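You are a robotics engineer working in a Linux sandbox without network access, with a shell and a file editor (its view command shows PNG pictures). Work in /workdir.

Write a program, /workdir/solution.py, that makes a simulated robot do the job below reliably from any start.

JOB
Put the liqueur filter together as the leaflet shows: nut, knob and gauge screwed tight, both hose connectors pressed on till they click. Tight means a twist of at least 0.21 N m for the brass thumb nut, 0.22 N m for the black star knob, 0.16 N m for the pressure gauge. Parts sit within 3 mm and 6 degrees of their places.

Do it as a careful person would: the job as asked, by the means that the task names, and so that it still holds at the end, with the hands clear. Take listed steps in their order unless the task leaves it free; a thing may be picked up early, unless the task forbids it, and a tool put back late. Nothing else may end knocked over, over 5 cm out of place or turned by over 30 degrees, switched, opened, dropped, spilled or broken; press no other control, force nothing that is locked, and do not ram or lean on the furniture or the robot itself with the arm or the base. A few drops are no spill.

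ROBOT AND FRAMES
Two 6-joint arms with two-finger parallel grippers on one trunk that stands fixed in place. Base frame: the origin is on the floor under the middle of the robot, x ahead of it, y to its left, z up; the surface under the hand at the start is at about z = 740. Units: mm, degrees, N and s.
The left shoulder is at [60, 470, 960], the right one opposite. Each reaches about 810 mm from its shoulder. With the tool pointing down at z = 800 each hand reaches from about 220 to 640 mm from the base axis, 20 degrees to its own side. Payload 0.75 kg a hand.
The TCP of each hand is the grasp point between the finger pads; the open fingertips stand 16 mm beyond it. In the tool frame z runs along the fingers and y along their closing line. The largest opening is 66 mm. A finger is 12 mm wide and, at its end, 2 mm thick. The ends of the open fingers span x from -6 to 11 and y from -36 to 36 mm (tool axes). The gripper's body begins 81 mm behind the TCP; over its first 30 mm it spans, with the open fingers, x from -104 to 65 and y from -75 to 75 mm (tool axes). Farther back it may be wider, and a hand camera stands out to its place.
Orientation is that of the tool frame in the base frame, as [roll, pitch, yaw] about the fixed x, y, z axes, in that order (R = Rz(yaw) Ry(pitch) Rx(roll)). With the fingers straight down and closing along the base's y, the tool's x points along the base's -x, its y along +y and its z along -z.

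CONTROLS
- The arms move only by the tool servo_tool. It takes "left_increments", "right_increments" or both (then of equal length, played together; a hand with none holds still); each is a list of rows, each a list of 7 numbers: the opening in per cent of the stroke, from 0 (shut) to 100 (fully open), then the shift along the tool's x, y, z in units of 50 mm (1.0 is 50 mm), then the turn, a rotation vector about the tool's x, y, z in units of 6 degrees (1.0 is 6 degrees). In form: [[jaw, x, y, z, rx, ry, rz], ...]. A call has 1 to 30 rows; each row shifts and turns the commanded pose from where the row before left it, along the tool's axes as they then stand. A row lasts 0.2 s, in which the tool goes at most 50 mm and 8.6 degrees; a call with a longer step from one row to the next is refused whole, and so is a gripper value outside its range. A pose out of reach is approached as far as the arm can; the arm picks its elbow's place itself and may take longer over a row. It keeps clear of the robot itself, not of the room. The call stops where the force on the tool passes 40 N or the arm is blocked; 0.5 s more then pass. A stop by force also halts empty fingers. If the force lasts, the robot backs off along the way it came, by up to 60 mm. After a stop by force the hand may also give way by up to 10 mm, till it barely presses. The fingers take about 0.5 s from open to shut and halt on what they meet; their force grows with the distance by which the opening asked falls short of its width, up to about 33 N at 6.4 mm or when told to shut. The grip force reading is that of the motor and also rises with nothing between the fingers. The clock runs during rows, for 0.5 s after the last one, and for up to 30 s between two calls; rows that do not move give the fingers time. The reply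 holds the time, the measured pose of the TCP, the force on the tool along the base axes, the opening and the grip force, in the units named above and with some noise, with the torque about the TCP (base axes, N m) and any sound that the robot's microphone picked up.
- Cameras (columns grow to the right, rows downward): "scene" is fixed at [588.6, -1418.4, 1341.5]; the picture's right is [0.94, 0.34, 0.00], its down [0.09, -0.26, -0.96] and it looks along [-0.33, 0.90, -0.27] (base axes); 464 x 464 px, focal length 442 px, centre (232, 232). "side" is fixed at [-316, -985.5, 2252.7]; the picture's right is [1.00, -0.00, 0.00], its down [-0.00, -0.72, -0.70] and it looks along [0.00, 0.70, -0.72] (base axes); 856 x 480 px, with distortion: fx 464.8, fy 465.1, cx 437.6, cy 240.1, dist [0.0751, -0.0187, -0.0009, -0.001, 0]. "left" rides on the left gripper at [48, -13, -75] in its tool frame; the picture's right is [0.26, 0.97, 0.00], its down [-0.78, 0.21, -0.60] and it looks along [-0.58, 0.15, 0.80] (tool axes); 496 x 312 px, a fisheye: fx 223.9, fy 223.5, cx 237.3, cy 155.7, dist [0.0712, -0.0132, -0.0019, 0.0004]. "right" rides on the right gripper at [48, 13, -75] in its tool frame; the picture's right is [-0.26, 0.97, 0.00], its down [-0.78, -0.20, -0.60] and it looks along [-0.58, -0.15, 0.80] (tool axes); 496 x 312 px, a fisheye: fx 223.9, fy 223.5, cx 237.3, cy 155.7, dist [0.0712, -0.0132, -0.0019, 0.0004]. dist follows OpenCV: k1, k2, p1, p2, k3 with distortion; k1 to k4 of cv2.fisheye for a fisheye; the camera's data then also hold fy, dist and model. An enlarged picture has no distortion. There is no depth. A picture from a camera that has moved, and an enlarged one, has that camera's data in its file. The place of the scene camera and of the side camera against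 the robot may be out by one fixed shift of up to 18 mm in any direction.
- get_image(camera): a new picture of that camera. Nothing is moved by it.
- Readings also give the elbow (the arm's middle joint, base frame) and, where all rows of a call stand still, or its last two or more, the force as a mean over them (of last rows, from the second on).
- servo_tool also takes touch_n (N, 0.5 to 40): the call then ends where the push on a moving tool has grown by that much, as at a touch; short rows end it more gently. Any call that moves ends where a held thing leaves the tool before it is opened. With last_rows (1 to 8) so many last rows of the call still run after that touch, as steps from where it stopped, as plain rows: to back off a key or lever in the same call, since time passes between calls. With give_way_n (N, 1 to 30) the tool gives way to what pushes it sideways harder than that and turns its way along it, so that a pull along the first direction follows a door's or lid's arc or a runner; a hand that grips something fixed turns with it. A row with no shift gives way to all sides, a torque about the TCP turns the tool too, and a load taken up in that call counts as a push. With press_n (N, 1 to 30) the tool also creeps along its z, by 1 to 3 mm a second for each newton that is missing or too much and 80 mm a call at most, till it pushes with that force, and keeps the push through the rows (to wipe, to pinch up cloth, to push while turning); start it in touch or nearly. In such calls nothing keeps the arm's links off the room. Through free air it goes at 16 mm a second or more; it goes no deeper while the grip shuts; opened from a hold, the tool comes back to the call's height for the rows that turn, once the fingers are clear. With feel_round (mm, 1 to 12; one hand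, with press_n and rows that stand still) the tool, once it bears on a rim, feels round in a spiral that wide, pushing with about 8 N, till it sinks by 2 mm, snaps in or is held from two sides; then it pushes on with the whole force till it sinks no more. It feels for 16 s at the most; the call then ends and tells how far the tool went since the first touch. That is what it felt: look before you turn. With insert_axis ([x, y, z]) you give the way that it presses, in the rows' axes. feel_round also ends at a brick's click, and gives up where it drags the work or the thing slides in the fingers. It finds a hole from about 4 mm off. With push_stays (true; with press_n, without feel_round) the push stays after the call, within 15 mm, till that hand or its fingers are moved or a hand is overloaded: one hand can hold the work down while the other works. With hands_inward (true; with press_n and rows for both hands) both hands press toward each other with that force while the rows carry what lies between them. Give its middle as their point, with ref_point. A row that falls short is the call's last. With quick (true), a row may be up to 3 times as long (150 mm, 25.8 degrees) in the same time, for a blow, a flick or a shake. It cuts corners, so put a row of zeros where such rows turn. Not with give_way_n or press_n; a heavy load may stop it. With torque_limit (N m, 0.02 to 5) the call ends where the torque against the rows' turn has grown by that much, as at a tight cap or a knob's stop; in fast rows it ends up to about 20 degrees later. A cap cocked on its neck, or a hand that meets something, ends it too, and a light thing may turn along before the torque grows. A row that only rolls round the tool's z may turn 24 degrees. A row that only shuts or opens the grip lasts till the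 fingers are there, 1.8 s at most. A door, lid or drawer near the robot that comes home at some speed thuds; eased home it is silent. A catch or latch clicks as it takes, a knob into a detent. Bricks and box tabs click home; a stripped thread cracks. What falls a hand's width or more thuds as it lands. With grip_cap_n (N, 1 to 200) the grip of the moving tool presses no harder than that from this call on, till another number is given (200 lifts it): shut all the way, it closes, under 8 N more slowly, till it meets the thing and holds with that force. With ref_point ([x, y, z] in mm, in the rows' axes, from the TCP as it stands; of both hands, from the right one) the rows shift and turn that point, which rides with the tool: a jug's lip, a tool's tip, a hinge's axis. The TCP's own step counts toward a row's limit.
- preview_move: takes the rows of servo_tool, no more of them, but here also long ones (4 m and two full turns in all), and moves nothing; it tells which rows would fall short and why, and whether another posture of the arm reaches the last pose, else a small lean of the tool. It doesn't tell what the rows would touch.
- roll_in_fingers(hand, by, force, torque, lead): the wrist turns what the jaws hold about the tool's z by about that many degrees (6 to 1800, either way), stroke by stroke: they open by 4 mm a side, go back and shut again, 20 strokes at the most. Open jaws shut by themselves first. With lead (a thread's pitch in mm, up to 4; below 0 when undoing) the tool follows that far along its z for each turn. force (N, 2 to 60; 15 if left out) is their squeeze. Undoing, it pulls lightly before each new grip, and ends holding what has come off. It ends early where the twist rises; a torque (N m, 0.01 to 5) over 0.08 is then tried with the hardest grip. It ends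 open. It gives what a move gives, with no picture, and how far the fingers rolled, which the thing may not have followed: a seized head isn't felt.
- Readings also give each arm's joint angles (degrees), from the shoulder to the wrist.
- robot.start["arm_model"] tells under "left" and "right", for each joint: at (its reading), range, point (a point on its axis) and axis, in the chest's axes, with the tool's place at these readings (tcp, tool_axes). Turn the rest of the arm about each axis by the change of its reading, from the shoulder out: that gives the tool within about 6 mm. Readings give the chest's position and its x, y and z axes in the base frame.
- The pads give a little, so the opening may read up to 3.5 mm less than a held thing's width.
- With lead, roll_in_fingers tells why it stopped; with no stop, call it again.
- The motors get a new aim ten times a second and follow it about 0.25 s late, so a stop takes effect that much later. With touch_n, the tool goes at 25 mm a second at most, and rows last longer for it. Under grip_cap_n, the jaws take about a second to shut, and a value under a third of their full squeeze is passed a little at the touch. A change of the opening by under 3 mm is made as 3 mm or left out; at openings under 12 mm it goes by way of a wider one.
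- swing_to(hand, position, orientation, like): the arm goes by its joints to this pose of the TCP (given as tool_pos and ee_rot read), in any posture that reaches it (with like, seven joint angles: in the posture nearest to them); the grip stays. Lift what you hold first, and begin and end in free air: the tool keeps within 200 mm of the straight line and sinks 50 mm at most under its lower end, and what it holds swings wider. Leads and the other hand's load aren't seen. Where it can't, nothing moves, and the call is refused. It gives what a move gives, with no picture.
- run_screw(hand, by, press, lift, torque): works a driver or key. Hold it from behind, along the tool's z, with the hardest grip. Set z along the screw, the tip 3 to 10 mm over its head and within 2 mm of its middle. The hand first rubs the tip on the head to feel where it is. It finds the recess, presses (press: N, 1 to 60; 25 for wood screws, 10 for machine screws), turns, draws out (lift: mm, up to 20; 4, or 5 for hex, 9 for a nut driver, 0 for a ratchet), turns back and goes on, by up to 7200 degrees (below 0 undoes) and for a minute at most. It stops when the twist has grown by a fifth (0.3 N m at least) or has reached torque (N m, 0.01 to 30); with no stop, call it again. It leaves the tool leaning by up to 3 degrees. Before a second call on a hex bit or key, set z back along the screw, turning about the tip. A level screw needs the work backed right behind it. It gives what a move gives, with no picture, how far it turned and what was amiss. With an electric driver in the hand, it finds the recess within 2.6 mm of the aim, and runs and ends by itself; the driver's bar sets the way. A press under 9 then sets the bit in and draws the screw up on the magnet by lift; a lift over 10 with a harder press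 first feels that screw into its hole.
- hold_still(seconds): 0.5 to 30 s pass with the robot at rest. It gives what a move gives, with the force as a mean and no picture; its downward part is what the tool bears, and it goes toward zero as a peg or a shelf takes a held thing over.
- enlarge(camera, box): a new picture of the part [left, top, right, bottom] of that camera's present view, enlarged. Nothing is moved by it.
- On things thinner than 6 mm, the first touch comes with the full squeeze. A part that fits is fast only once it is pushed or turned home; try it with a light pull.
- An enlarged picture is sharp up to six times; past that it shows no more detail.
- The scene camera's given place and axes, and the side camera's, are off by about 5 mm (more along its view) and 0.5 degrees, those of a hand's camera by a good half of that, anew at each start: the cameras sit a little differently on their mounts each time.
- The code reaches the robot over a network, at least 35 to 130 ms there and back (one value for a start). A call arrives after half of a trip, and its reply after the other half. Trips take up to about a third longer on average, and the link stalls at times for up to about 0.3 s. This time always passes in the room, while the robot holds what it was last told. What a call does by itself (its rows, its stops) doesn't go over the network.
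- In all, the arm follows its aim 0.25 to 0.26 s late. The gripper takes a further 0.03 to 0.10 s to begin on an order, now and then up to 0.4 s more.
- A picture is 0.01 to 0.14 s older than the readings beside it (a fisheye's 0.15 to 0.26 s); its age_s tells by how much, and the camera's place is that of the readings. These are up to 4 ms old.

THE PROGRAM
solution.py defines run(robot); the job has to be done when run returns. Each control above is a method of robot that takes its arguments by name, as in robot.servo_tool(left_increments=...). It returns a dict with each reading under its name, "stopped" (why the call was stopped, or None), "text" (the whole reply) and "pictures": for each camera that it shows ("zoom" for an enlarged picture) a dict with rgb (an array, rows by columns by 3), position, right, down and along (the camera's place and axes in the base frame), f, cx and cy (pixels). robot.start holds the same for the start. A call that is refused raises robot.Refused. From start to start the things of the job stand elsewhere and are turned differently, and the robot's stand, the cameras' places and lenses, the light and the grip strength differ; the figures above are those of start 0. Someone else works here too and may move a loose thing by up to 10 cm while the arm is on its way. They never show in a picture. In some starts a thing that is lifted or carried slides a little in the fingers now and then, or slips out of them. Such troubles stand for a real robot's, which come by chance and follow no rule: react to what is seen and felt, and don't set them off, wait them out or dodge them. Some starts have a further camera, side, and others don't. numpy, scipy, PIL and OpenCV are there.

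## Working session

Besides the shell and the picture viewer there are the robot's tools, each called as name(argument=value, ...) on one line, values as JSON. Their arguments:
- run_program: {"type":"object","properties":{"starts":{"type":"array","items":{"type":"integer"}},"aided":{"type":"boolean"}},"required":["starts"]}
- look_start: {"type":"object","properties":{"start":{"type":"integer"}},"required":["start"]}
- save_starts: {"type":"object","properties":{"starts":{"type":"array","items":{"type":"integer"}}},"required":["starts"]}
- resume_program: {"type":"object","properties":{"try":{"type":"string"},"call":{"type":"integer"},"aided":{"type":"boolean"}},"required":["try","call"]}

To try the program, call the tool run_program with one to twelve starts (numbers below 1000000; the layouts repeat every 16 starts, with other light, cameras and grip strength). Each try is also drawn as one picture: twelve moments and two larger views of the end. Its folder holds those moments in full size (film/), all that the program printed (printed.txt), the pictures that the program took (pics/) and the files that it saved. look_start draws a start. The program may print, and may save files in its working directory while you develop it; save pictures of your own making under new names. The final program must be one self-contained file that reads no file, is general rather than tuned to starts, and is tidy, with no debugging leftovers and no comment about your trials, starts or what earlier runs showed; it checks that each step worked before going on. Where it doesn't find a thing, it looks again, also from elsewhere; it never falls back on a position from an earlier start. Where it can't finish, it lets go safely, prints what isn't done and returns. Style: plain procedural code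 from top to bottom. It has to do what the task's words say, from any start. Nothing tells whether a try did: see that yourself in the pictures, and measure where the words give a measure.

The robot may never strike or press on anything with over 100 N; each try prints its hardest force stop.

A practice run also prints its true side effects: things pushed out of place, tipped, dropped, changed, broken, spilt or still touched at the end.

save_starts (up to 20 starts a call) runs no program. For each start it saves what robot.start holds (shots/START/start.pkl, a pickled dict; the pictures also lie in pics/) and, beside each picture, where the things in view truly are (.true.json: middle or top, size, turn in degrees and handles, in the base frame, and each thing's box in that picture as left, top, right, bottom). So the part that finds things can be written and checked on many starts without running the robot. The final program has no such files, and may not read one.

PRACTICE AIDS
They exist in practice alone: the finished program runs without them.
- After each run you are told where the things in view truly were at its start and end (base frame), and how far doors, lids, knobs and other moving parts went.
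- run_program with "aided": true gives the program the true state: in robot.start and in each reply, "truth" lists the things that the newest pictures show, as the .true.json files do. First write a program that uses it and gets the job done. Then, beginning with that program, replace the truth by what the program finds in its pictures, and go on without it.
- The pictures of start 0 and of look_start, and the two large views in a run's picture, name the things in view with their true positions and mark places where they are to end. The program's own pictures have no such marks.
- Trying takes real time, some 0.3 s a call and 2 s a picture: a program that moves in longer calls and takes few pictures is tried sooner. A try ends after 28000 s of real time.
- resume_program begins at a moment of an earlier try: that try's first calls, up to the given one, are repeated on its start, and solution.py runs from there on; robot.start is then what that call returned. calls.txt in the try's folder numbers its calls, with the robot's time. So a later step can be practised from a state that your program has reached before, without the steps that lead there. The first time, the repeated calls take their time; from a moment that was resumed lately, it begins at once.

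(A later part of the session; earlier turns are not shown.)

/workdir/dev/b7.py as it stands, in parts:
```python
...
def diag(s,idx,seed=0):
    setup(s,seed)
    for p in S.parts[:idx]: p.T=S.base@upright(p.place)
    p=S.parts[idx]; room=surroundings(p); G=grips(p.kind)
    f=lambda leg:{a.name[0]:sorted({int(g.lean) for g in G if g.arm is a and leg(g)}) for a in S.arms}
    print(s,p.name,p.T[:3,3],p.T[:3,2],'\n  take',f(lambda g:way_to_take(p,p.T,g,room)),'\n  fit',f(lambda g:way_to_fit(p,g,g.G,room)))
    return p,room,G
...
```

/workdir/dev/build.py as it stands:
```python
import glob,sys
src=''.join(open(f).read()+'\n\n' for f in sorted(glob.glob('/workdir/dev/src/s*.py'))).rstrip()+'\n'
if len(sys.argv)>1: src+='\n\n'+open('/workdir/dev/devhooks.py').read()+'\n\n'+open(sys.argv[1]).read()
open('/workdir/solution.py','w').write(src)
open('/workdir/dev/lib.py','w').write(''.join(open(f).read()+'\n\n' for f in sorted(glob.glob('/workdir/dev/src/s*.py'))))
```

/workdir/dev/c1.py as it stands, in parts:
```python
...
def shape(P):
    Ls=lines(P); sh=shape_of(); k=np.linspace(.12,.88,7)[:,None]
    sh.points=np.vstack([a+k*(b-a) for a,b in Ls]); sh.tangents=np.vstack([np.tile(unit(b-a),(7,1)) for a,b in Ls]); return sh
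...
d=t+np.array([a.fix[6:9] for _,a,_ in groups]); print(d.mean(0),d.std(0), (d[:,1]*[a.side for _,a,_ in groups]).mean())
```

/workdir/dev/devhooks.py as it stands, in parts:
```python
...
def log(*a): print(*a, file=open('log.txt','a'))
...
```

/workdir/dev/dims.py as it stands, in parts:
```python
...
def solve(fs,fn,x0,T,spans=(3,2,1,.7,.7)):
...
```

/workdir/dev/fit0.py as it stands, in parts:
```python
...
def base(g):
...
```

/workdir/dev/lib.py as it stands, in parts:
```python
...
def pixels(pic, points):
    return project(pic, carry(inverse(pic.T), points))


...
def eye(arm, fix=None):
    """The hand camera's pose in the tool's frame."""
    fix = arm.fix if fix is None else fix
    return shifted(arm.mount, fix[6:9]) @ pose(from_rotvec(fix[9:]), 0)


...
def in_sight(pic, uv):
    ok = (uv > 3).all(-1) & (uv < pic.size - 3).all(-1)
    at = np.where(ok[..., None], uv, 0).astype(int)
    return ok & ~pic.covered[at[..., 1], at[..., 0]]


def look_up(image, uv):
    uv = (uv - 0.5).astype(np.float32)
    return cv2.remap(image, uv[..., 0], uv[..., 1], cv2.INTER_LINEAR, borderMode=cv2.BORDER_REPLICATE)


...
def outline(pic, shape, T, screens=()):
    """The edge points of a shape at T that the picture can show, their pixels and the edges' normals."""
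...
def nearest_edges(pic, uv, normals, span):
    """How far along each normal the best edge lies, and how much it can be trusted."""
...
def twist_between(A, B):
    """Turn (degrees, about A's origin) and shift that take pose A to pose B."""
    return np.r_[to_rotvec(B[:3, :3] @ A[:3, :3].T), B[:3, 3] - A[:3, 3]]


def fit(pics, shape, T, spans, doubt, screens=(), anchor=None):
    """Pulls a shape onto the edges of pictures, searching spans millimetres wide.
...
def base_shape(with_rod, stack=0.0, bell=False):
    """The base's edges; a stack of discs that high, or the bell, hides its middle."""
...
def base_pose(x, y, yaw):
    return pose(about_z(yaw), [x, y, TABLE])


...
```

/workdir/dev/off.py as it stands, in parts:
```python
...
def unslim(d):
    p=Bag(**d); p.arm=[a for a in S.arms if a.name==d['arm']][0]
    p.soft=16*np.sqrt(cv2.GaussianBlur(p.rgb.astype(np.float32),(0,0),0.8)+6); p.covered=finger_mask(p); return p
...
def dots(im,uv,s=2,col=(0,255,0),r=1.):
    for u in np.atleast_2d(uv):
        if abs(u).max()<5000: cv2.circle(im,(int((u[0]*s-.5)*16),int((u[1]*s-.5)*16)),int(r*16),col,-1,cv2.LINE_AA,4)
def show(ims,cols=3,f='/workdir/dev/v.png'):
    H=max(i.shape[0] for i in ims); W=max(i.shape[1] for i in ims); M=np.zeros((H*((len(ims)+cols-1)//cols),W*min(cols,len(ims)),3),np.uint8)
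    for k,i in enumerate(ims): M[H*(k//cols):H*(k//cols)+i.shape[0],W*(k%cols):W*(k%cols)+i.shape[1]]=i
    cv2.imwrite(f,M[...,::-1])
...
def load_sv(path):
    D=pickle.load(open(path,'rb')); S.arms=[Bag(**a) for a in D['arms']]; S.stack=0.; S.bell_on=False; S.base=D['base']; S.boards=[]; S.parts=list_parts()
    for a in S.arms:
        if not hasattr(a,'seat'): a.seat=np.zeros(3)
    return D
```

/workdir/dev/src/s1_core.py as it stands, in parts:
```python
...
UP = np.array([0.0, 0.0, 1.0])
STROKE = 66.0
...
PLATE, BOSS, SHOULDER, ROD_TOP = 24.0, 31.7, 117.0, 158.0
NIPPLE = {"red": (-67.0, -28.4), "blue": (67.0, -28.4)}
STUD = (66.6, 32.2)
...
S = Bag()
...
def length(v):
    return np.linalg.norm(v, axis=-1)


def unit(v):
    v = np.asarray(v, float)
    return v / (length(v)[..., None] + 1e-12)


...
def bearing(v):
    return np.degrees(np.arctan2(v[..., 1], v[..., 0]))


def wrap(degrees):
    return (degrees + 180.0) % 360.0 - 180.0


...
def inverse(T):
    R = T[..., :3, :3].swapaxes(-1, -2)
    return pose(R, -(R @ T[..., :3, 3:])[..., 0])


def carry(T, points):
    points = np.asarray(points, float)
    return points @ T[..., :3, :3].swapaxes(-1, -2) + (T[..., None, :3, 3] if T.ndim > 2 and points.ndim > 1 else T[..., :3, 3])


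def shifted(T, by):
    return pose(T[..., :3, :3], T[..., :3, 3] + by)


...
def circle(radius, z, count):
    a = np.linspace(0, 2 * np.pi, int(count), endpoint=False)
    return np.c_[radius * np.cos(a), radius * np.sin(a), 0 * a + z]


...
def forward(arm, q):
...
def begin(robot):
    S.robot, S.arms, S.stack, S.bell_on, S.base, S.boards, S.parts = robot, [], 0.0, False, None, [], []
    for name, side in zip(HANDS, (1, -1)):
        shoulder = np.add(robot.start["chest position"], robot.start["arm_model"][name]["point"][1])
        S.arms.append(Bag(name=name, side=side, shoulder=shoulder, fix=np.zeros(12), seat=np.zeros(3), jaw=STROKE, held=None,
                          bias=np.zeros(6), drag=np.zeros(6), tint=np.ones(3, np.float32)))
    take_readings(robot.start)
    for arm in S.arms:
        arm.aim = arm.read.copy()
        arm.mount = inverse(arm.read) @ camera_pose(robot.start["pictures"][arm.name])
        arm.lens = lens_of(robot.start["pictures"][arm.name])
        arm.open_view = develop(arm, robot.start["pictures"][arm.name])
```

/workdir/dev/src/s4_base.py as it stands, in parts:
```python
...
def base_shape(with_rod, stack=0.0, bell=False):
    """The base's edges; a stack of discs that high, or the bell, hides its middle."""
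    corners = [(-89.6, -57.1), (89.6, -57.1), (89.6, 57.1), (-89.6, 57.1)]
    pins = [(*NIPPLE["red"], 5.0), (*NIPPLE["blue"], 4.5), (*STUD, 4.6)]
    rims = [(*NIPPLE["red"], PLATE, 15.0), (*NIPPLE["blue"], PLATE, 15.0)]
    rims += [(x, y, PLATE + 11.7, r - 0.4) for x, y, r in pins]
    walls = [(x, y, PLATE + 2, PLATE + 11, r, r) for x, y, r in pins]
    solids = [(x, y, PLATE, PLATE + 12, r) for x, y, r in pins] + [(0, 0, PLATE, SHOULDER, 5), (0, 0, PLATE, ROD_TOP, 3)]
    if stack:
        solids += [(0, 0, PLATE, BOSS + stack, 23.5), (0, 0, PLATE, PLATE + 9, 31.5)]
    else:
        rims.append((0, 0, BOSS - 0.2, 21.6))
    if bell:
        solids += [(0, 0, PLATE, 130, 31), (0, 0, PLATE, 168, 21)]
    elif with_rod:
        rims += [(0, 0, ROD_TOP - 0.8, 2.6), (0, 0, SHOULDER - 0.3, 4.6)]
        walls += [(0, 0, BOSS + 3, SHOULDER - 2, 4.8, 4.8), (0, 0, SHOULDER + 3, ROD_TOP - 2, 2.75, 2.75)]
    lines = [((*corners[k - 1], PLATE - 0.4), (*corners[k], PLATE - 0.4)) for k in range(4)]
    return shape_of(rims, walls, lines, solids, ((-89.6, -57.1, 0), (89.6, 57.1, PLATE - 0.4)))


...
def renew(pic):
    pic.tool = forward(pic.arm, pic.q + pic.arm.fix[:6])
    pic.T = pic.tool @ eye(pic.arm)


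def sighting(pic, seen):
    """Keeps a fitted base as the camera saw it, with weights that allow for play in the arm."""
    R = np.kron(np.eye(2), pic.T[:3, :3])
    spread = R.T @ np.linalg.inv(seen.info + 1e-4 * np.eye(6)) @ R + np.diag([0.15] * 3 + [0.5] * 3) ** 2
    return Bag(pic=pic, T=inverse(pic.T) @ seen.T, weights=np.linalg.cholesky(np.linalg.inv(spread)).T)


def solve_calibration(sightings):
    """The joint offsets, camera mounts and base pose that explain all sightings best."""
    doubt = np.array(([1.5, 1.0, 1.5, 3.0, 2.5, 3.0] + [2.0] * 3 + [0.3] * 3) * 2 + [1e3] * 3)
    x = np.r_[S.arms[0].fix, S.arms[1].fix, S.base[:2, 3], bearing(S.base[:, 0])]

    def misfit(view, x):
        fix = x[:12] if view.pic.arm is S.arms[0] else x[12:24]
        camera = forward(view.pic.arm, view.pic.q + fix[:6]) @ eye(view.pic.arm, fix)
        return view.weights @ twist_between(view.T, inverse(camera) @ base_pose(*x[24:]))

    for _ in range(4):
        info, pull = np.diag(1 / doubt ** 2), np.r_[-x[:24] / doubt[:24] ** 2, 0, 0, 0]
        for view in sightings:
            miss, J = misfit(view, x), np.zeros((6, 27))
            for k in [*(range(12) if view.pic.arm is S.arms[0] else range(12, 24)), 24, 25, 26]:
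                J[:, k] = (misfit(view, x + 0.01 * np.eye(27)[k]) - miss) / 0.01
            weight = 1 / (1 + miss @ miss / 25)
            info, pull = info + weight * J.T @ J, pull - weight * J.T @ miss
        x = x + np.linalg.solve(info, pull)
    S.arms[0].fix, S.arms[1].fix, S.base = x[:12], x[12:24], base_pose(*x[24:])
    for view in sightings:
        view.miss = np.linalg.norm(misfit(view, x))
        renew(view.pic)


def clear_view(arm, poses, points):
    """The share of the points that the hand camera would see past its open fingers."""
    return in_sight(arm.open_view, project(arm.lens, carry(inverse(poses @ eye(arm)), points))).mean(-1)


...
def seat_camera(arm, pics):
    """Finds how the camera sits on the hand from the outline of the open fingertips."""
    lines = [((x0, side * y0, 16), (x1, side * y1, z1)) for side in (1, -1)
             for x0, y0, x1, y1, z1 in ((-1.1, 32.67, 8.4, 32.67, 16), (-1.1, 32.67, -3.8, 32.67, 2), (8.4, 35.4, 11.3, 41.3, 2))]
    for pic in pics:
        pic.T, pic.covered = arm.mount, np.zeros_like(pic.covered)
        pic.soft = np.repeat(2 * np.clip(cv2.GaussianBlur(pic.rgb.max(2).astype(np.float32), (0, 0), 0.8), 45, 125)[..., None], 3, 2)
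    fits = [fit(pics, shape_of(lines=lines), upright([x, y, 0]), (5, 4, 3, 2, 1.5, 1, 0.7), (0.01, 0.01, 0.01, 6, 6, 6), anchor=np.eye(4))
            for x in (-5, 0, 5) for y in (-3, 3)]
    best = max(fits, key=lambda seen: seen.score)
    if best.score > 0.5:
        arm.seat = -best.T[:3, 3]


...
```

```bash
cd /workdir; grep -h -E "before|loc|miss" runs/009_start0/log.txt runs/010_start0/log.txt | cut -c1-200; cd dev; cat > c2.py <<'E'
from off import *
import glob
from scipy.optimize import least_squares
seats=pickle.load(open('seats.pkl','rb'))
for f in sorted(glob.glob('../runs/01[345]_*/sv.pkl')):
    D=load_sv(f); V=[Bag(arm=[a for a in S.arms if a.name==d['arm']][0],q=d['q'],T=T,W=W) for d,(T,W) in zip(D['cal'],D['sight'])]
    doubt=np.array(([1.5,1,1.5,3,2.5,3]+[4.]*3+[.3]*3)*2)
    def res(x):
        out=[x[:24]/doubt]
        for v in V:
            fix=x[:12] if v.arm is S.arms[0] else x[12:24]
            cam=forward(v.arm,v.q+fix[:6])@eye(v.arm,fix); T=v.T.copy(); T[:3,3]*=1+x[27]/100
            out.append(v.W@twist_between(T,inverse(cam)@shifted(base_pose(*x[24:27]),UP*x[28])))
        return np.r_[np.concatenate(out),x[28]/DZ]
    o=[]
    for DZ in (.01,5):
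        r=least_squares(res,np.r_[S.arms[0].fix,S.arms[1].fix,S.base[:2,3],bearing(S.base[:,0]),0,0],loss='soft_l1'); C=np.linalg.inv(r.jac.T@r.jac)
        o+=[r.x[27:].round(2),np.sqrt(np.diag(C))[27:].round(2),(np.r_[r.x[8]-seats[f[8:19],'left'][2],r.x[20]-seats[f[8:19],'right'][2]]).round(1),round(r.cost)]
    print(f[8:19],*o)
E
echo "pickle.dump({(n,a.name):-T[:3,3] for (n,a,_),T in zip(groups,Ts)},open('seats.pkl','wb'))" >> c1.py; python3 c1.py >/dev/null; python3 c2.py
```

```text
loc [407.85 351.61 749.09] [ 0.01 -0.    1.  ] 0.71 106
  miss [ 0.53 -0.92  0.83]
hand before [ 2.73  0.74 18.59] [-0.02  0.   -1.  ] after [ 2.67 -0.52 18.32] [-0.01 -0.   -1.  ] 0.56 89
  miss [0.15 0.01 1.03]
  miss [ 0.59 -0.33  4.13]
  miss [-0.27 -0.02  0.78]
  miss [-0.38 -0.13 -0.84]
  miss [ 0.33 -0.29  0.91]
  miss [-0.15 -0.23 -0.38]
loc [ 354.05 -173.69  747.22] [-0.46  0.02  0.89] 0.81 76
  miss [1.27 1.61 1.04]
hand before [ 1.69 -1.6  19.99] [ 0.21  0.02 -0.98] after [ 1.19 -0.27 19.52] [ 0.2   0.01 -0.98] 0.64 69
loc [299.94 -12.03 742.28] [-0.    0.01  1.  ] 0.84 94
  miss [-0.84 -0.74  0.39]
hand before [ 1.94  0.63 18.91] [ 0.01  0.   -1.  ] after [ 2.16 -0.61 17.96] [ 0.    0.01 -1.  ] 0.8 73
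013_start16 [-1.48  0.  ] [0.6  0.01] [4.3 6.9] 23 [-1.92  2.24] [0.65 1.58] [4.8 7.6] 22
013_start17 [-1.1  0. ] [0.53 0.01] [2.4 1.7] 20 [-1.44  2.28] [0.56 1.33] [2.7 1.8] 19
014_start18 [-0.84  0.  ] [0.5  0.01] [2.4 1.9] 18 [-0.91  0.34] [0.58 1.37] [2.6 2. ] 18
014_start19 [-0.2  0. ] [0.61 0.01] [-0.3 -0.6] 23 [-0.44  1.1 ] [0.68 1.33] [ 0.2 -0.3] 23
014_start20 [-0.54  0.  ] [0.64 0.01] [1.4 2.8] 17 [-0.94  1.63] [0.69 1.23] [2.  3.5] 16
014_start21 [-0.63  0.  ] [0.5  0.01] [1.5 1.4] 26 [-1.02  2.77] [0.54 1.55] [1.8 1.5] 25
014_start23 [-0.19  0.  ] [0.59 0.01] [-0.8 -0.9] 23 [-0.28  0.41] [0.68 1.49] [-0.7 -0.8] 23
014_start24 [-0.82 -0.  ] [0.7  0.01] [1.7 1.1] 19 [-0.7  -0.56] [0.77 1.42] [1.5 0.9] 19
014_start25 [-1.23  0.  ] [0.59 0.01] [4.8 3.2] 25 [-1.49  1.62] [0.61 1.35] [4.9 3.6] 25
014_start26 [-1.24  0.  ] [0.49 0.01] [3.5 2.9] 31 [-1.52  1.78] [0.53 1.32] [3.7 3.3] 30
014_start30 [-0.08  0.  ] [0.56 0.01] [ 1.5 -1.4] 36 [-0.43  1.84] [0.61 1.35] [ 1.7 -0.9] 36
015_start28 [-1.28  0.  ] [0.5  0.01] [2.8 2.7] 30 [-1.58  2.35] [0.52 1.34] [3.2 3.1] 28
015_start31 [-0.52  0.  ] [0.63 0.01] [1.6 0.5] 31 [-0.96  1.85] [0.72 1.45] [2.5 1. ] 30
```

```bash
cd /workdir/dev; cat > c3.py <<'E'
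from off import *
import glob
seats=pickle.load(open('seats.pkl','rb'))
sh=base_shape(True); R={}
for f in sorted(glob.glob('../runs/01[345]_*/sv.pkl'))[::2]:
    D=load_sv(f)
    for d,(T,W) in zip(D['cal'],D['sight']):
        p=unslim(d); B=p.T@T
        pts,uv,nr=outline(p,sh,B); off,tr=nearest_edges(p,uv,nr,3.)
        loc=carry(inverse(B),pts)
        for l,P,n,o,t in zip(loc,pts,nr,off,tr):
            if t<.8: continue
            G=((pixels(p,P+.05*B[:3,:3].T)-pixels(p,P))@n)/.05
            if abs(abs(l[0])-89.6)<.01: key='platex'; J=[G[0]*np.sign(l[0]),G[2]]
            elif abs(abs(l[1])-57.1)<.01: key='platey'; J=[G[1]*np.sign(l[1]),G[2]]
            else:
                c=min([('red',NIPPLE['red']),('blue',NIPPLE['blue']),('stud',STUD),('rod',(0,0))],key=lambda c:length(l[:2]-c[1])); r=length(l[:2]-c[1]); u=(l[:2]-c[1])/r
                key=c[0]+' r%.1f'%r+(' z%.1f'%l[2] if round(l[2],1) in (24,35.7,31.5,157.2,116.7) else ''); J=[G[:2]@u,G[2],G[0],G[1]]
            R.setdefault(key,[]).append(J+[o])
for k,v in sorted(R.items()):
    v=np.array(v); A,b=v[:,:-1],v[:,-1]; w=np.ones(len(b))
    for _ in range(8): x=np.linalg.solve((A.T*w)@A+.5*np.eye(A.shape[1]),(A.T*w)@b); w=1/(1+((b-A@x)/.6)**2)
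    print(k.ljust(20),len(b),'dr dz dx dy',x,np.median(abs(b-A@x)).round(2))
E
python3 c3.py
```

```text
blue r15.0 z24.0     3879 dr dz dx dy [ 0.06  0.34 -0.05 -0.02] 0.26
blue r4.5            1157 dr dz dx dy [-0.44 -0.   -0.09 -0.01] 0.32
platex               3452 dr dz dx dy [ 0.01 -0.08] 0.29
platey               5213 dr dz dx dy [-0.04 -0.12] 0.34
red r15.0 z24.0      3842 dr dz dx dy [ 0.01  0.34  0.06 -0.01] 0.27
red r5.0             1189 dr dz dx dy [ 0.56 -0.    0.09 -0.05] 0.36
rod r2.7             465 dr dz dx dy [ 0.06 -0.   -0.02  0.04] 0.32
rod r2.8             379 dr dz dx dy [ 0.06 -0.   -0.03  0.  ] 0.3
rod r21.6 z31.5      3961 dr dz dx dy [ 0.21 -1.08 -0.01 -0.03] 0.29
rod r4.8             4934 dr dz dx dy [ 0.01 -0.   -0.01 -0.01] 0.17
stud r4.6            973 dr dz dx dy [-0.01 -0.   -0.   -0.01] 0.66
```

```bash
cd /workdir; python3 - <<'E'
p='dev/src/s4_base.py'; s=open(p).read()
s=s.replace('''pins = [(*NIPPLE["red"], 5.0), (*NIPPLE["blue"], 4.5), (*STUD, 4.6)]''','''pins = [(*NIPPLE["red"], 5.5), (*NIPPLE["blue"], 4.05), (*STUD, 4.6)]''')
s=s.replace('''rims = [(*NIPPLE["red"], PLATE, 15.0), (*NIPPLE["blue"], PLATE, 15.0)]''','''rims = [(*NIPPLE["red"], PLATE + 0.3, 15.0), (*NIPPLE["blue"], PLATE + 0.3, 15.0)]''')
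s=s.replace("rims.append((0, 0, BOSS - 0.2, 21.6))","rims.append((0, 0, BOSS - 1.3, 21.8))")
s=s.replace("((-1.1, 32.67, 8.4, 32.67, 16), (-1.1, 32.67, -3.8, 32.67, 2), (8.4, 35.4, 11.3, 41.3, 2))","((-1.6, 33, 8.0, 33, 16), (-1.6, 33, -4.3, 33, 2), (8.0, 35.7, 10.9, 41.6, 2))")
s=s.replace('''    if best.score > 0.5:
        arm.seat = -best.T[:3, 3]
''','''    if best.score > 0.5:
        arm.seat, arm.seat_doubt = -best.T[:3, 3], 0.5
''')
a=s.index('def solve_calibration'); b=s.index('def clear_view')
s=s[:a]+'''def solve_calibration(sightings):
    """The joint offsets, camera mounts, base pose and scale of distances that explain all sightings best."""
    usual = np.r_[np.zeros(6), S.arms[0].seat, np.zeros(9), S.arms[1].seat, np.zeros(7)]
    doubt = np.array([v for arm in S.arms for v in [1.5, 1.0, 1.5, 3.0, 2.5, 3.0] + [arm.seat_doubt] * 3 + [0.3] * 3] + [1e4] * 3 + [1.0])
    x = np.r_[S.arms[0].fix, S.arms[1].fix, S.base[:2, 3], bearing(S.base[:, 0]), 0]

    def misfit(view, x):
        fix = x[:12] if view.pic.arm is S.arms[0] else x[12:24]
        camera = forward(view.pic.arm, view.pic.q + fix[:6]) @ eye(view.pic.arm, fix)
        return view.weights @ twist_between(shifted(view.T, view.T[:3, 3] * x[27] / 100), inverse(camera) @ base_pose(*x[24:27]))

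    for _ in range(5):
        info, pull = np.diag(1 / doubt ** 2), (usual - x) / doubt ** 2
        for view in sightings:
            miss, J = misfit(view, x), np.zeros((6, 28))
            for k in [*(range(12) if view.pic.arm is S.arms[0] else range(12, 24)), 24, 25, 26, 27]:
                J[:, k] = (misfit(view, x + 0.01 * np.eye(28)[k]) - miss) / 0.01
            weight = 1 / (1 + miss @ miss / 25)
            info, pull = info + weight * J.T @ J, pull - weight * J.T @ miss
        x = x + np.linalg.solve(info, pull)
    S.arms[0].fix, S.arms[1].fix, S.base = x[:12], x[12:24], base_pose(*x[24:27])
    for view in sightings:
        view.miss = length(misfit(view, x))
        renew(view.pic)


'''+s[b:]
open(p,'w').write(s)
p='dev/src/s1_core.py'; s=open(p).read()
s=s.replace("seat=np.zeros(3), jaw=STROKE, held=None,\n","seat=np.zeros(3), seat_doubt=3.0,\n").replace("                          bias=np.zeros(6), drag","                          jaw=STROKE, held=None, bias=np.zeros(6), drag")
open(p,'w').write(s)
E
python3 dev/build.py; cd dev; cat > c4.py <<'E'
# recalibrate offline and store compact survey sets
from off import *
import glob
for f in sorted(glob.glob('../runs/01[345]_*/sv.pkl')):
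    D=load_sv(f)
    for arm in S.arms:
        arm.seat_doubt=3.; seat_camera(arm,[unslim(d) for d in D['tips'] if d['arm']==arm.name])
    V=[Bag(pic=unslim(d),T=T,weights=W) for d,(T,W) in zip(D['cal'],D['sight'])]
    B=[t for t in D['truth'].values() if t['name']=='filter base'][0]; e0=S.base[:2,3]-B['centre'][:2]
    solve_calibration(V)
    V=[sighting(v.pic,fit([v.pic],base_shape(True),S.base,(1.5,1,.7),(.7,.7,.7,3,3,3))) for v in V]; solve_calibration(V)
    print(f[8:19],len(V),e0,S.base[:2,3]-B['centre'][:2],round(wrap(bearing(S.base[:,0])-B['yaw']),1),np.mean([v.miss for v in V]).round(1),[(a.fix[6:9]-a.seat).round(1) for a in S.arms],[a.tint for a in S.arms])
    for k in ('survey','wide','cal'):
        for d in D[k]:
            p=Bag(**d); p.arm=[a for a in S.arms if a.name==d['arm']][0]; renew(p); d['T'],d['tool']=p.T,p.tool
    D['arms']=[vars(a) for a in S.arms]; D['base']=S.base; pickle.dump(D,open('/workdir/dev/sv/%s.pkl'%f[17:19],'wb'))
E
mkdir -p sv; python3 c4.py
```

```text
013_start16 13 [9.19 6.01] [8.23 5.02] -0.1 1.9 [array([ 0.2,  0.1, -0.1]), array([0.1, 0.1, 0.1])] [array([1.01, 1.  , 0.99], dtype=float32), array([1.03, 0.99, 0.97], dtype=float32)]
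013_start17 16 [-1.59  0.73] [-0.98  0.41] 0.5 1.8 [array([0. , 0.2, 0.1]), array([-0.3,  0.1, -0.3])] [array([1.03, 0.99, 0.98], dtype=float32), array([1.02, 0.98, 1.  ], dtype=float32)]
014_start18 14 [1.27 0.98] [0.94 0.25] -0.1 1.1 [array([0.1, 0.1, 0. ]), array([0.1, 0.2, 0. ])] [array([1.02, 0.99, 0.99], dtype=float32), array([0.97, 1.  , 1.03], dtype=float32)]
014_start19 16 [4.48 4.42] [4.87 4.  ] 0.4 1.8 [array([ 0.4, -0.2, -0.5]), array([0.4, 0.3, 0.4])] [array([0.99, 1.  , 1.01], dtype=float32), array([1.01, 1.  , 0.99], dtype=float32)]
014_start20 15 [-0.8   3.86] [-0.93  3.39] 0.7 1.7 [array([ 0.9, -0.3, -0.3]), array([0.3, 0.6, 0.4])] [array([1.03, 0.99, 0.98], dtype=float32), array([1.  , 0.99, 1.  ], dtype=float32)]
014_start21 15 [2.62 3.59] [3.49 4.73] 0.4 1.6 [array([ 0.3, -0.2, -0.2]), array([0.2, 0. , 0.1])] [array([0.97, 0.99, 1.03], dtype=float32), array([0.99, 1.  , 1.02], dtype=float32)]
014_start23 15 [-1.32 -1.97] [-1.19 -1.19] -0.3 2.0 [array([ 0.2, -0.1,  0.1]), array([ 0. ,  0.3, -0.3])] [array([1.  , 0.98, 1.02], dtype=float32), array([0.96, 0.97, 1.07], dtype=float32)]
014_start24 14 [-8.94  1.96] [-7.69  2.21] 0.2 2.1 [array([ 0.2, -0.6,  0.1]), array([0.4, 0.5, 0. ])] [array([1.01, 1.01, 0.98], dtype=float32), array([0.98, 0.98, 1.04], dtype=float32)]
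014_start25 15 [1.91 1.04] [2.63 1.39] -0.1 1.7 [array([ 0.6, -0.5,  0. ]), array([0.4, 0.3, 0.2])] [array([1.03, 0.98, 0.99], dtype=float32), array([1.02, 0.99, 0.99], dtype=float32)]
014_start26 16 [-0.63 -0.93] [-0.25 -0.45] -0.8 2.0 [array([0.3, 0.1, 0.1]), array([ 0.2,  0.3, -0.1])] [array([0.96, 0.99, 1.05], dtype=float32), array([0.99, 1.  , 1.01], dtype=float32)]
014_start30 16 [ 3.41 -5.04] [ 4.78 -3.92] -0.2 1.7 [array([ 0.4, -0.5,  0.1]), array([ 0.4,  0.2, -0.2])] [array([1.02, 0.98, 1.  ], dtype=float32), array([1.  , 0.99, 1.01], dtype=float32)]
015_start28 16 [ 2.9  -2.34] [ 3.26 -1.58] -0.4 2.1 [array([-0. , -0.3, -0.1]), array([-0. ,  0.4,  0.1])] [array([1.04, 0.98, 0.97], dtype=float32), array([1.04, 0.98, 0.98], dtype=float32)]
015_start31 14 [ 7.47 -5.92] [ 8.2  -4.97] -0.2 2.4 [array([-0.1,  0.3, -0.2]), array([ 0.3, -0.5,  0.1])] [array([1.03, 0.99, 0.98], dtype=float32), array([0.99, 0.99, 1.01], dtype=float32)]
```

```bash
cd /workdir/dev; cat > c5.py <<'E'
from off import *
ims=[]
for n in sys.argv[1:]:
    D=load_sv(f'sv/{n}.pkl'); P=[unslim(d) for d in D['survey']]
    X,Y=np.meshgrid(np.arange(760,180,-1.),np.arange(620,-620,-1.),indexing='ij'); G=np.stack([X,Y,0*X+750],-1)
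    out=np.zeros(X.shape+(3,),np.uint8); best=np.zeros(X.shape)
    for p in P:
        uv=pixels(p,G); q=in_sight(p,uv)*unit(p.T[:3,3]-G)[...,2]**2
        m=q>best; out[m]=look_up(p.rgb,uv)[m]; best=np.maximum(best,q)
    for x in range(200,760,100): cv2.putText(out,str(x),(0,760-x),0,.4,(0,255,0)); cv2.line(out,(0,760-x),(20,760-x),(0,255,0))
    for y in range(-600,601,100): cv2.putText(out,str(y),(620-y,575),0,.4,(0,255,0))
    ims.append(cv2.resize(out,None,fx=.8,fy=.8,interpolation=cv2.INTER_AREA))
show(ims,2)
E
python3 c5.py 19 20 21 26 30 31
```

```text
(no output)
```

View /workdir/dev/v.png

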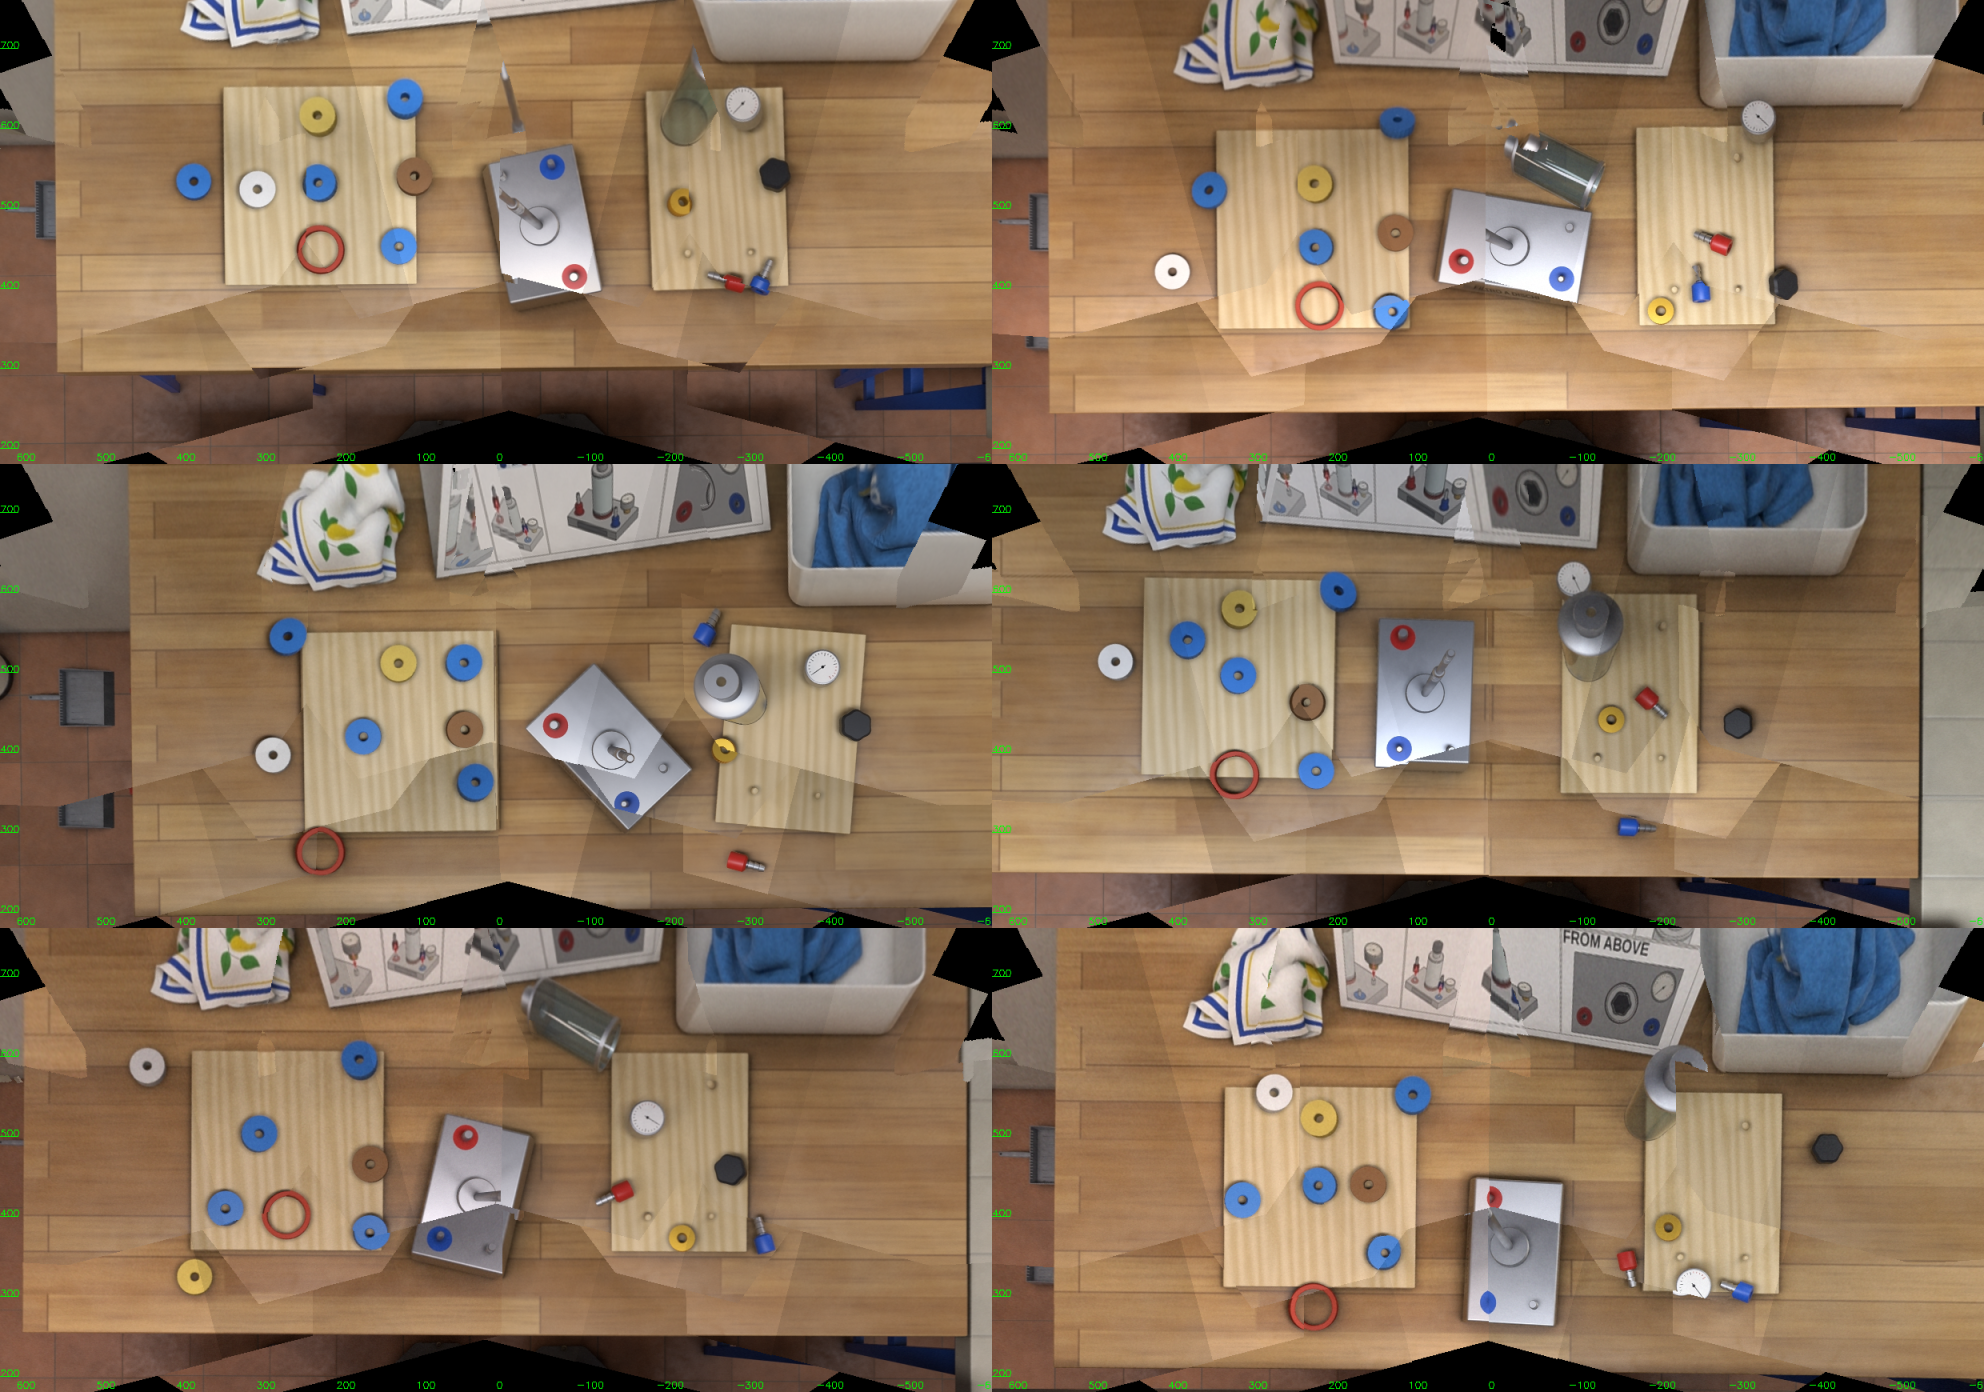

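```bash
cd /workdir/dev; cat > c6.py <<'E'
from off import *
import glob
C={}
def feat(p):
    L=np.log(cv2.GaussianBlur(p.rgb.astype(np.float32),(0,0),1.0)/p.arm.tint+6); u,v=L[...,0]-L[...,1],L[...,1]-L[...,2]
    wood=(abs(u-.26)<.16)&(abs(v-.38)<.16)&~p.covered&(L[...,1]>3.8)
    return np.dstack([u,v,L[...,1]-np.median(L[...,1][wood])]),np.median(L[...,1][wood])
for f in sorted(glob.glob('sv/*.pkl')):
    D=load_sv(f); P=[unslim(d) for d in D['survey']]; F=[feat(p) for p in P]
    B=[t for t in D['truth'].values() if t['name']=='filter base'][0]
    M=S.base@inverse(base_pose(*B['centre'][:2],B['yaw']))
    def add(k,pts,far=420):
        for p,(ft,m) in zip(P,F):
            d=p.T[:3,3]-pts.mean(0)
            if length(d)>far: continue
            uv=pixels(p,pts); ok=in_sight(p,uv)
            if ok.all(): C.setdefault(k,[]).append(np.c_[look_up(ft,uv[None])[0],0*uv[:,0]+m])
    for t in D['truth'].values():
        c=carry(M,t['centre']); n=t['name']
        if t['tilt']<5:
            if 'disc'==n[-4:] or 'pad' in n: add(n,c+circle(14,5,8))
            if 'nut' in n: add(n,c+circle(11,6.5,8))
            if 'knob' in n: add(n,c+circle(8,10,8))
            if 'gauge' in n: add(n,c+circle(8,16,8))
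            if 'ring' in n: add(n,c+circle(27,4,12))
            if 'bell' in n: add('cap',c+circle(20,38,8)); add('neck',c+circle(8,55,8)); add('glass',c+circle(3,-20,4))
            if 'board' in n: add('board',np.r_[c[:2],749]+circle(70,0,12))
        elif 'bell' in n: add('glass lying',c+circle(12,0,8))
    add('table',carry(M,[[330,y,740] for y in range(-520,-440,10)]),600); add('table',carry(M,[[420,y,740] for y in range(-560,-500,10)]),600)
    add('plate',carry(S.base,circle(38,24,8))); add('redpatch',carry(S.base,circle(12,24,8)+[*NIPPLE['red'],0])); add('bluepatch',carry(S.base,circle(12,24,8)+[*NIPPLE['blue'],0]))
    add('floor',np.array([[185,y,740.] for y in range(-200,-100,20)]),600)
for k,v in C.items():
    v=np.vstack(v); q=np.percentile(v,[8,50,92],axis=0); print(k.ljust(18),len(v),'u',q[:,0],'v',q[:,1],'l',q[:,2],'m',q[:,3])
im=np.full((900,900,3),255,np.uint8); rng=np.random.default_rng(1)
for k,v in C.items():
    v=np.vstack(v); col=tuple(int(c) for c in rng.integers(0,220,3)); uv=np.c_[300+v[:,0]*700,750-v[:,1]*600]; dots(im,uv[::2],1,col,1); m=np.median(uv,0); cv2.putText(im,k,(int(m[0])+20,int(m[1])),0,.5,col,2)
show([im],1)
E
python3 c6.py
```

```text
Traceback (most recent call last):
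  File "/workdir/dev/c6.py", line 20, in <module>
    if t['tilt']<5:
       ~^^^^^^^^
KeyError: 'tilt'
```

View /workdir/dev/v.png

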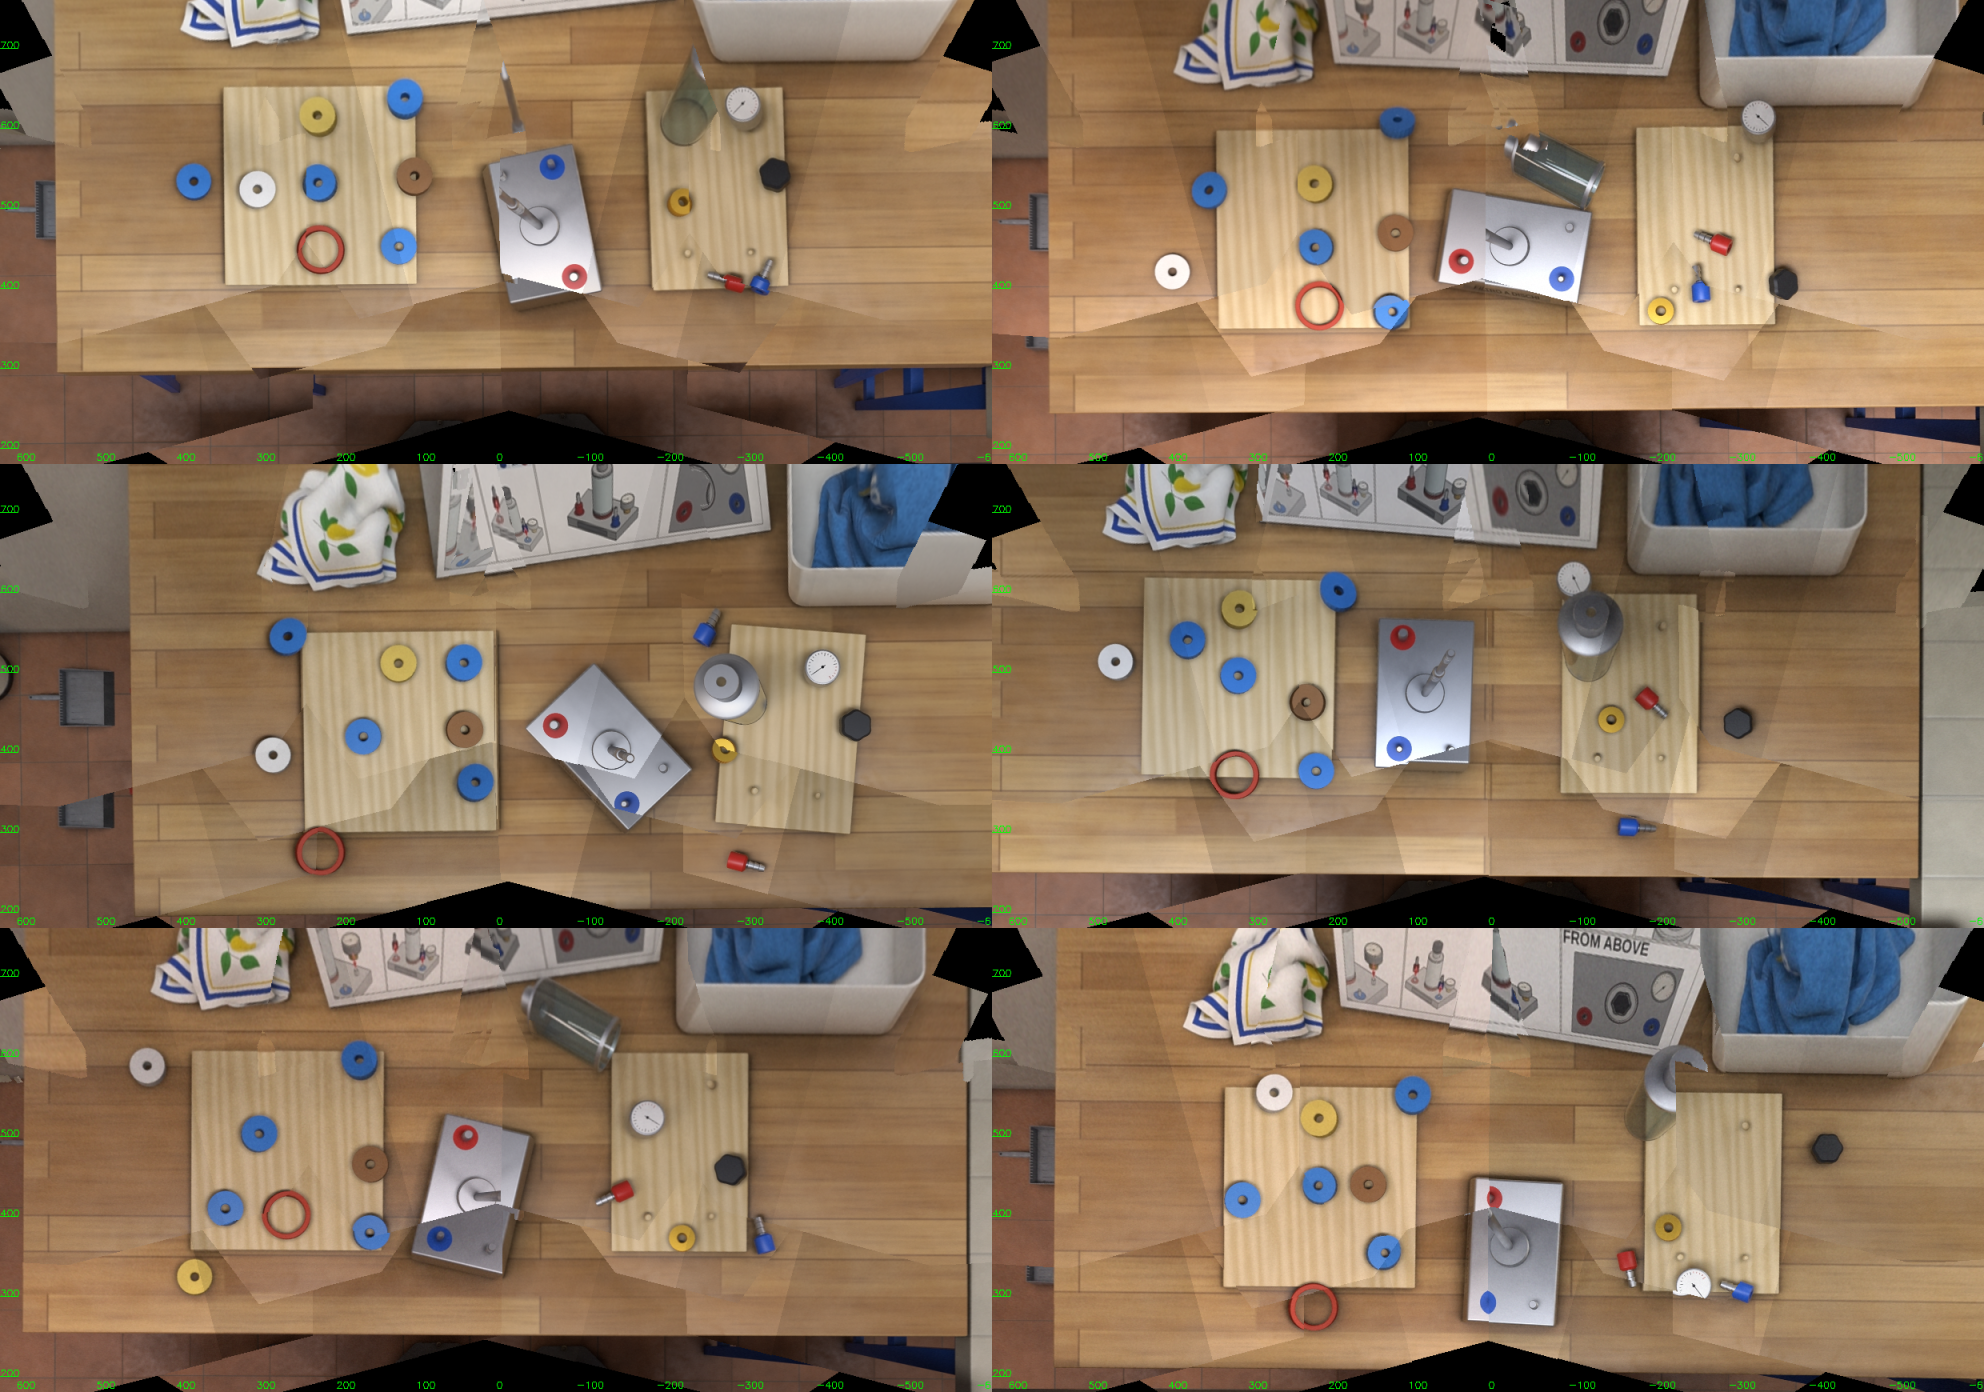

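```bash
cd /workdir/dev; sed -i "s/if t\['tilt'\]<5:/if t.get('tilt',0)<5:/" c6.py; python3 c6.py
```

```text
blue spacer disc   912 u [-0.68 -0.62 -0.51] v [-0.5  -0.47 -0.43] l [-0.25 -0.1   0.04] m [4.78 4.89 5.02]
brown filter pad   304 u [0.3  0.31 0.32] v [0.33 0.35 0.37] l [-0.42 -0.27 -0.13] m [4.75 4.9  5.  ]
yellow filter pad  288 u [0.13 0.14 0.14] v [0.61 0.64 0.66] l [0.1  0.29 0.37] m [4.78 4.89 5.02]
white filter pad   216 u [0.   0.01 0.03] v [0.01 0.01 0.03] l [0.42 0.48 0.62] m [4.75 4.89 4.99]
black star knob    288 u [-0.02 -0.    0.02] v [-0.08 -0.05 -0.02] l [-1.1  -0.91 -0.6 ] m [4.75 4.89 4.99]
pressure gauge     280 u [0.   0.01 0.02] v [0.   0.01 0.02] l [0.29 0.49 0.58] m [4.73 4.87 5.04]
board              312 u [0.07 0.12 0.13] v [0.19 0.24 0.3 ] l [-0.06  0.24  0.35] m [4.8  4.88 5.  ]
table              582 u [0.04 0.21 0.26] v [0.1  0.33 0.38] l [-0.11  0.03  0.28] m [4.76 4.91 5.06]
plate              192 u [-0.01  0.    0.02] v [-0.04 -0.03 -0.  ] l [-0.22  0.08  0.44] m [4.7  4.86 5.08]
redpatch           344 u [0.19 1.11 1.27] v [-0.02  0.05  0.09] l [-1.11 -0.83 -0.17] m [4.72 4.86 5.04]
bluepatch          344 u [-0.65 -0.54 -0.17] v [-0.74 -0.7  -0.38] l [-0.62 -0.4  -0.2 ] m [4.75 4.85 5.04]
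red seal ring      336 u [0.44 0.81 0.88] v [0.18 0.22 0.26] l [-0.72 -0.59 -0.26] m [4.81 4.92 5.02]
cap                176 u [-0.01  0.01  0.04] v [-0.05 -0.03  0.01] l [-0.46 -0.2   0.22] m [4.72 4.87 5.01]
neck               168 u [-0.01  0.01  0.02] v [-0.05 -0.03 -0.01] l [-0.43 -0.24  0.13] m [4.8  4.88 5.01]
glass              140 u [-0.05  0.01  0.08] v [-0.02  0.2   0.25] l [-0.53 -0.34  0.33] m [4.72 4.86 4.96]
brass thumb nut    208 u [0.19 0.22 0.25] v [0.8  0.9  0.93] l [-0.31 -0.    0.33] m [4.8  4.88 5.08]
glass lying        40 u [-0.07 -0.04  0.  ] v [0.01 0.07 0.11] l [-0.59 -0.36  0.29] m [4.68 4.86 5.09]
```

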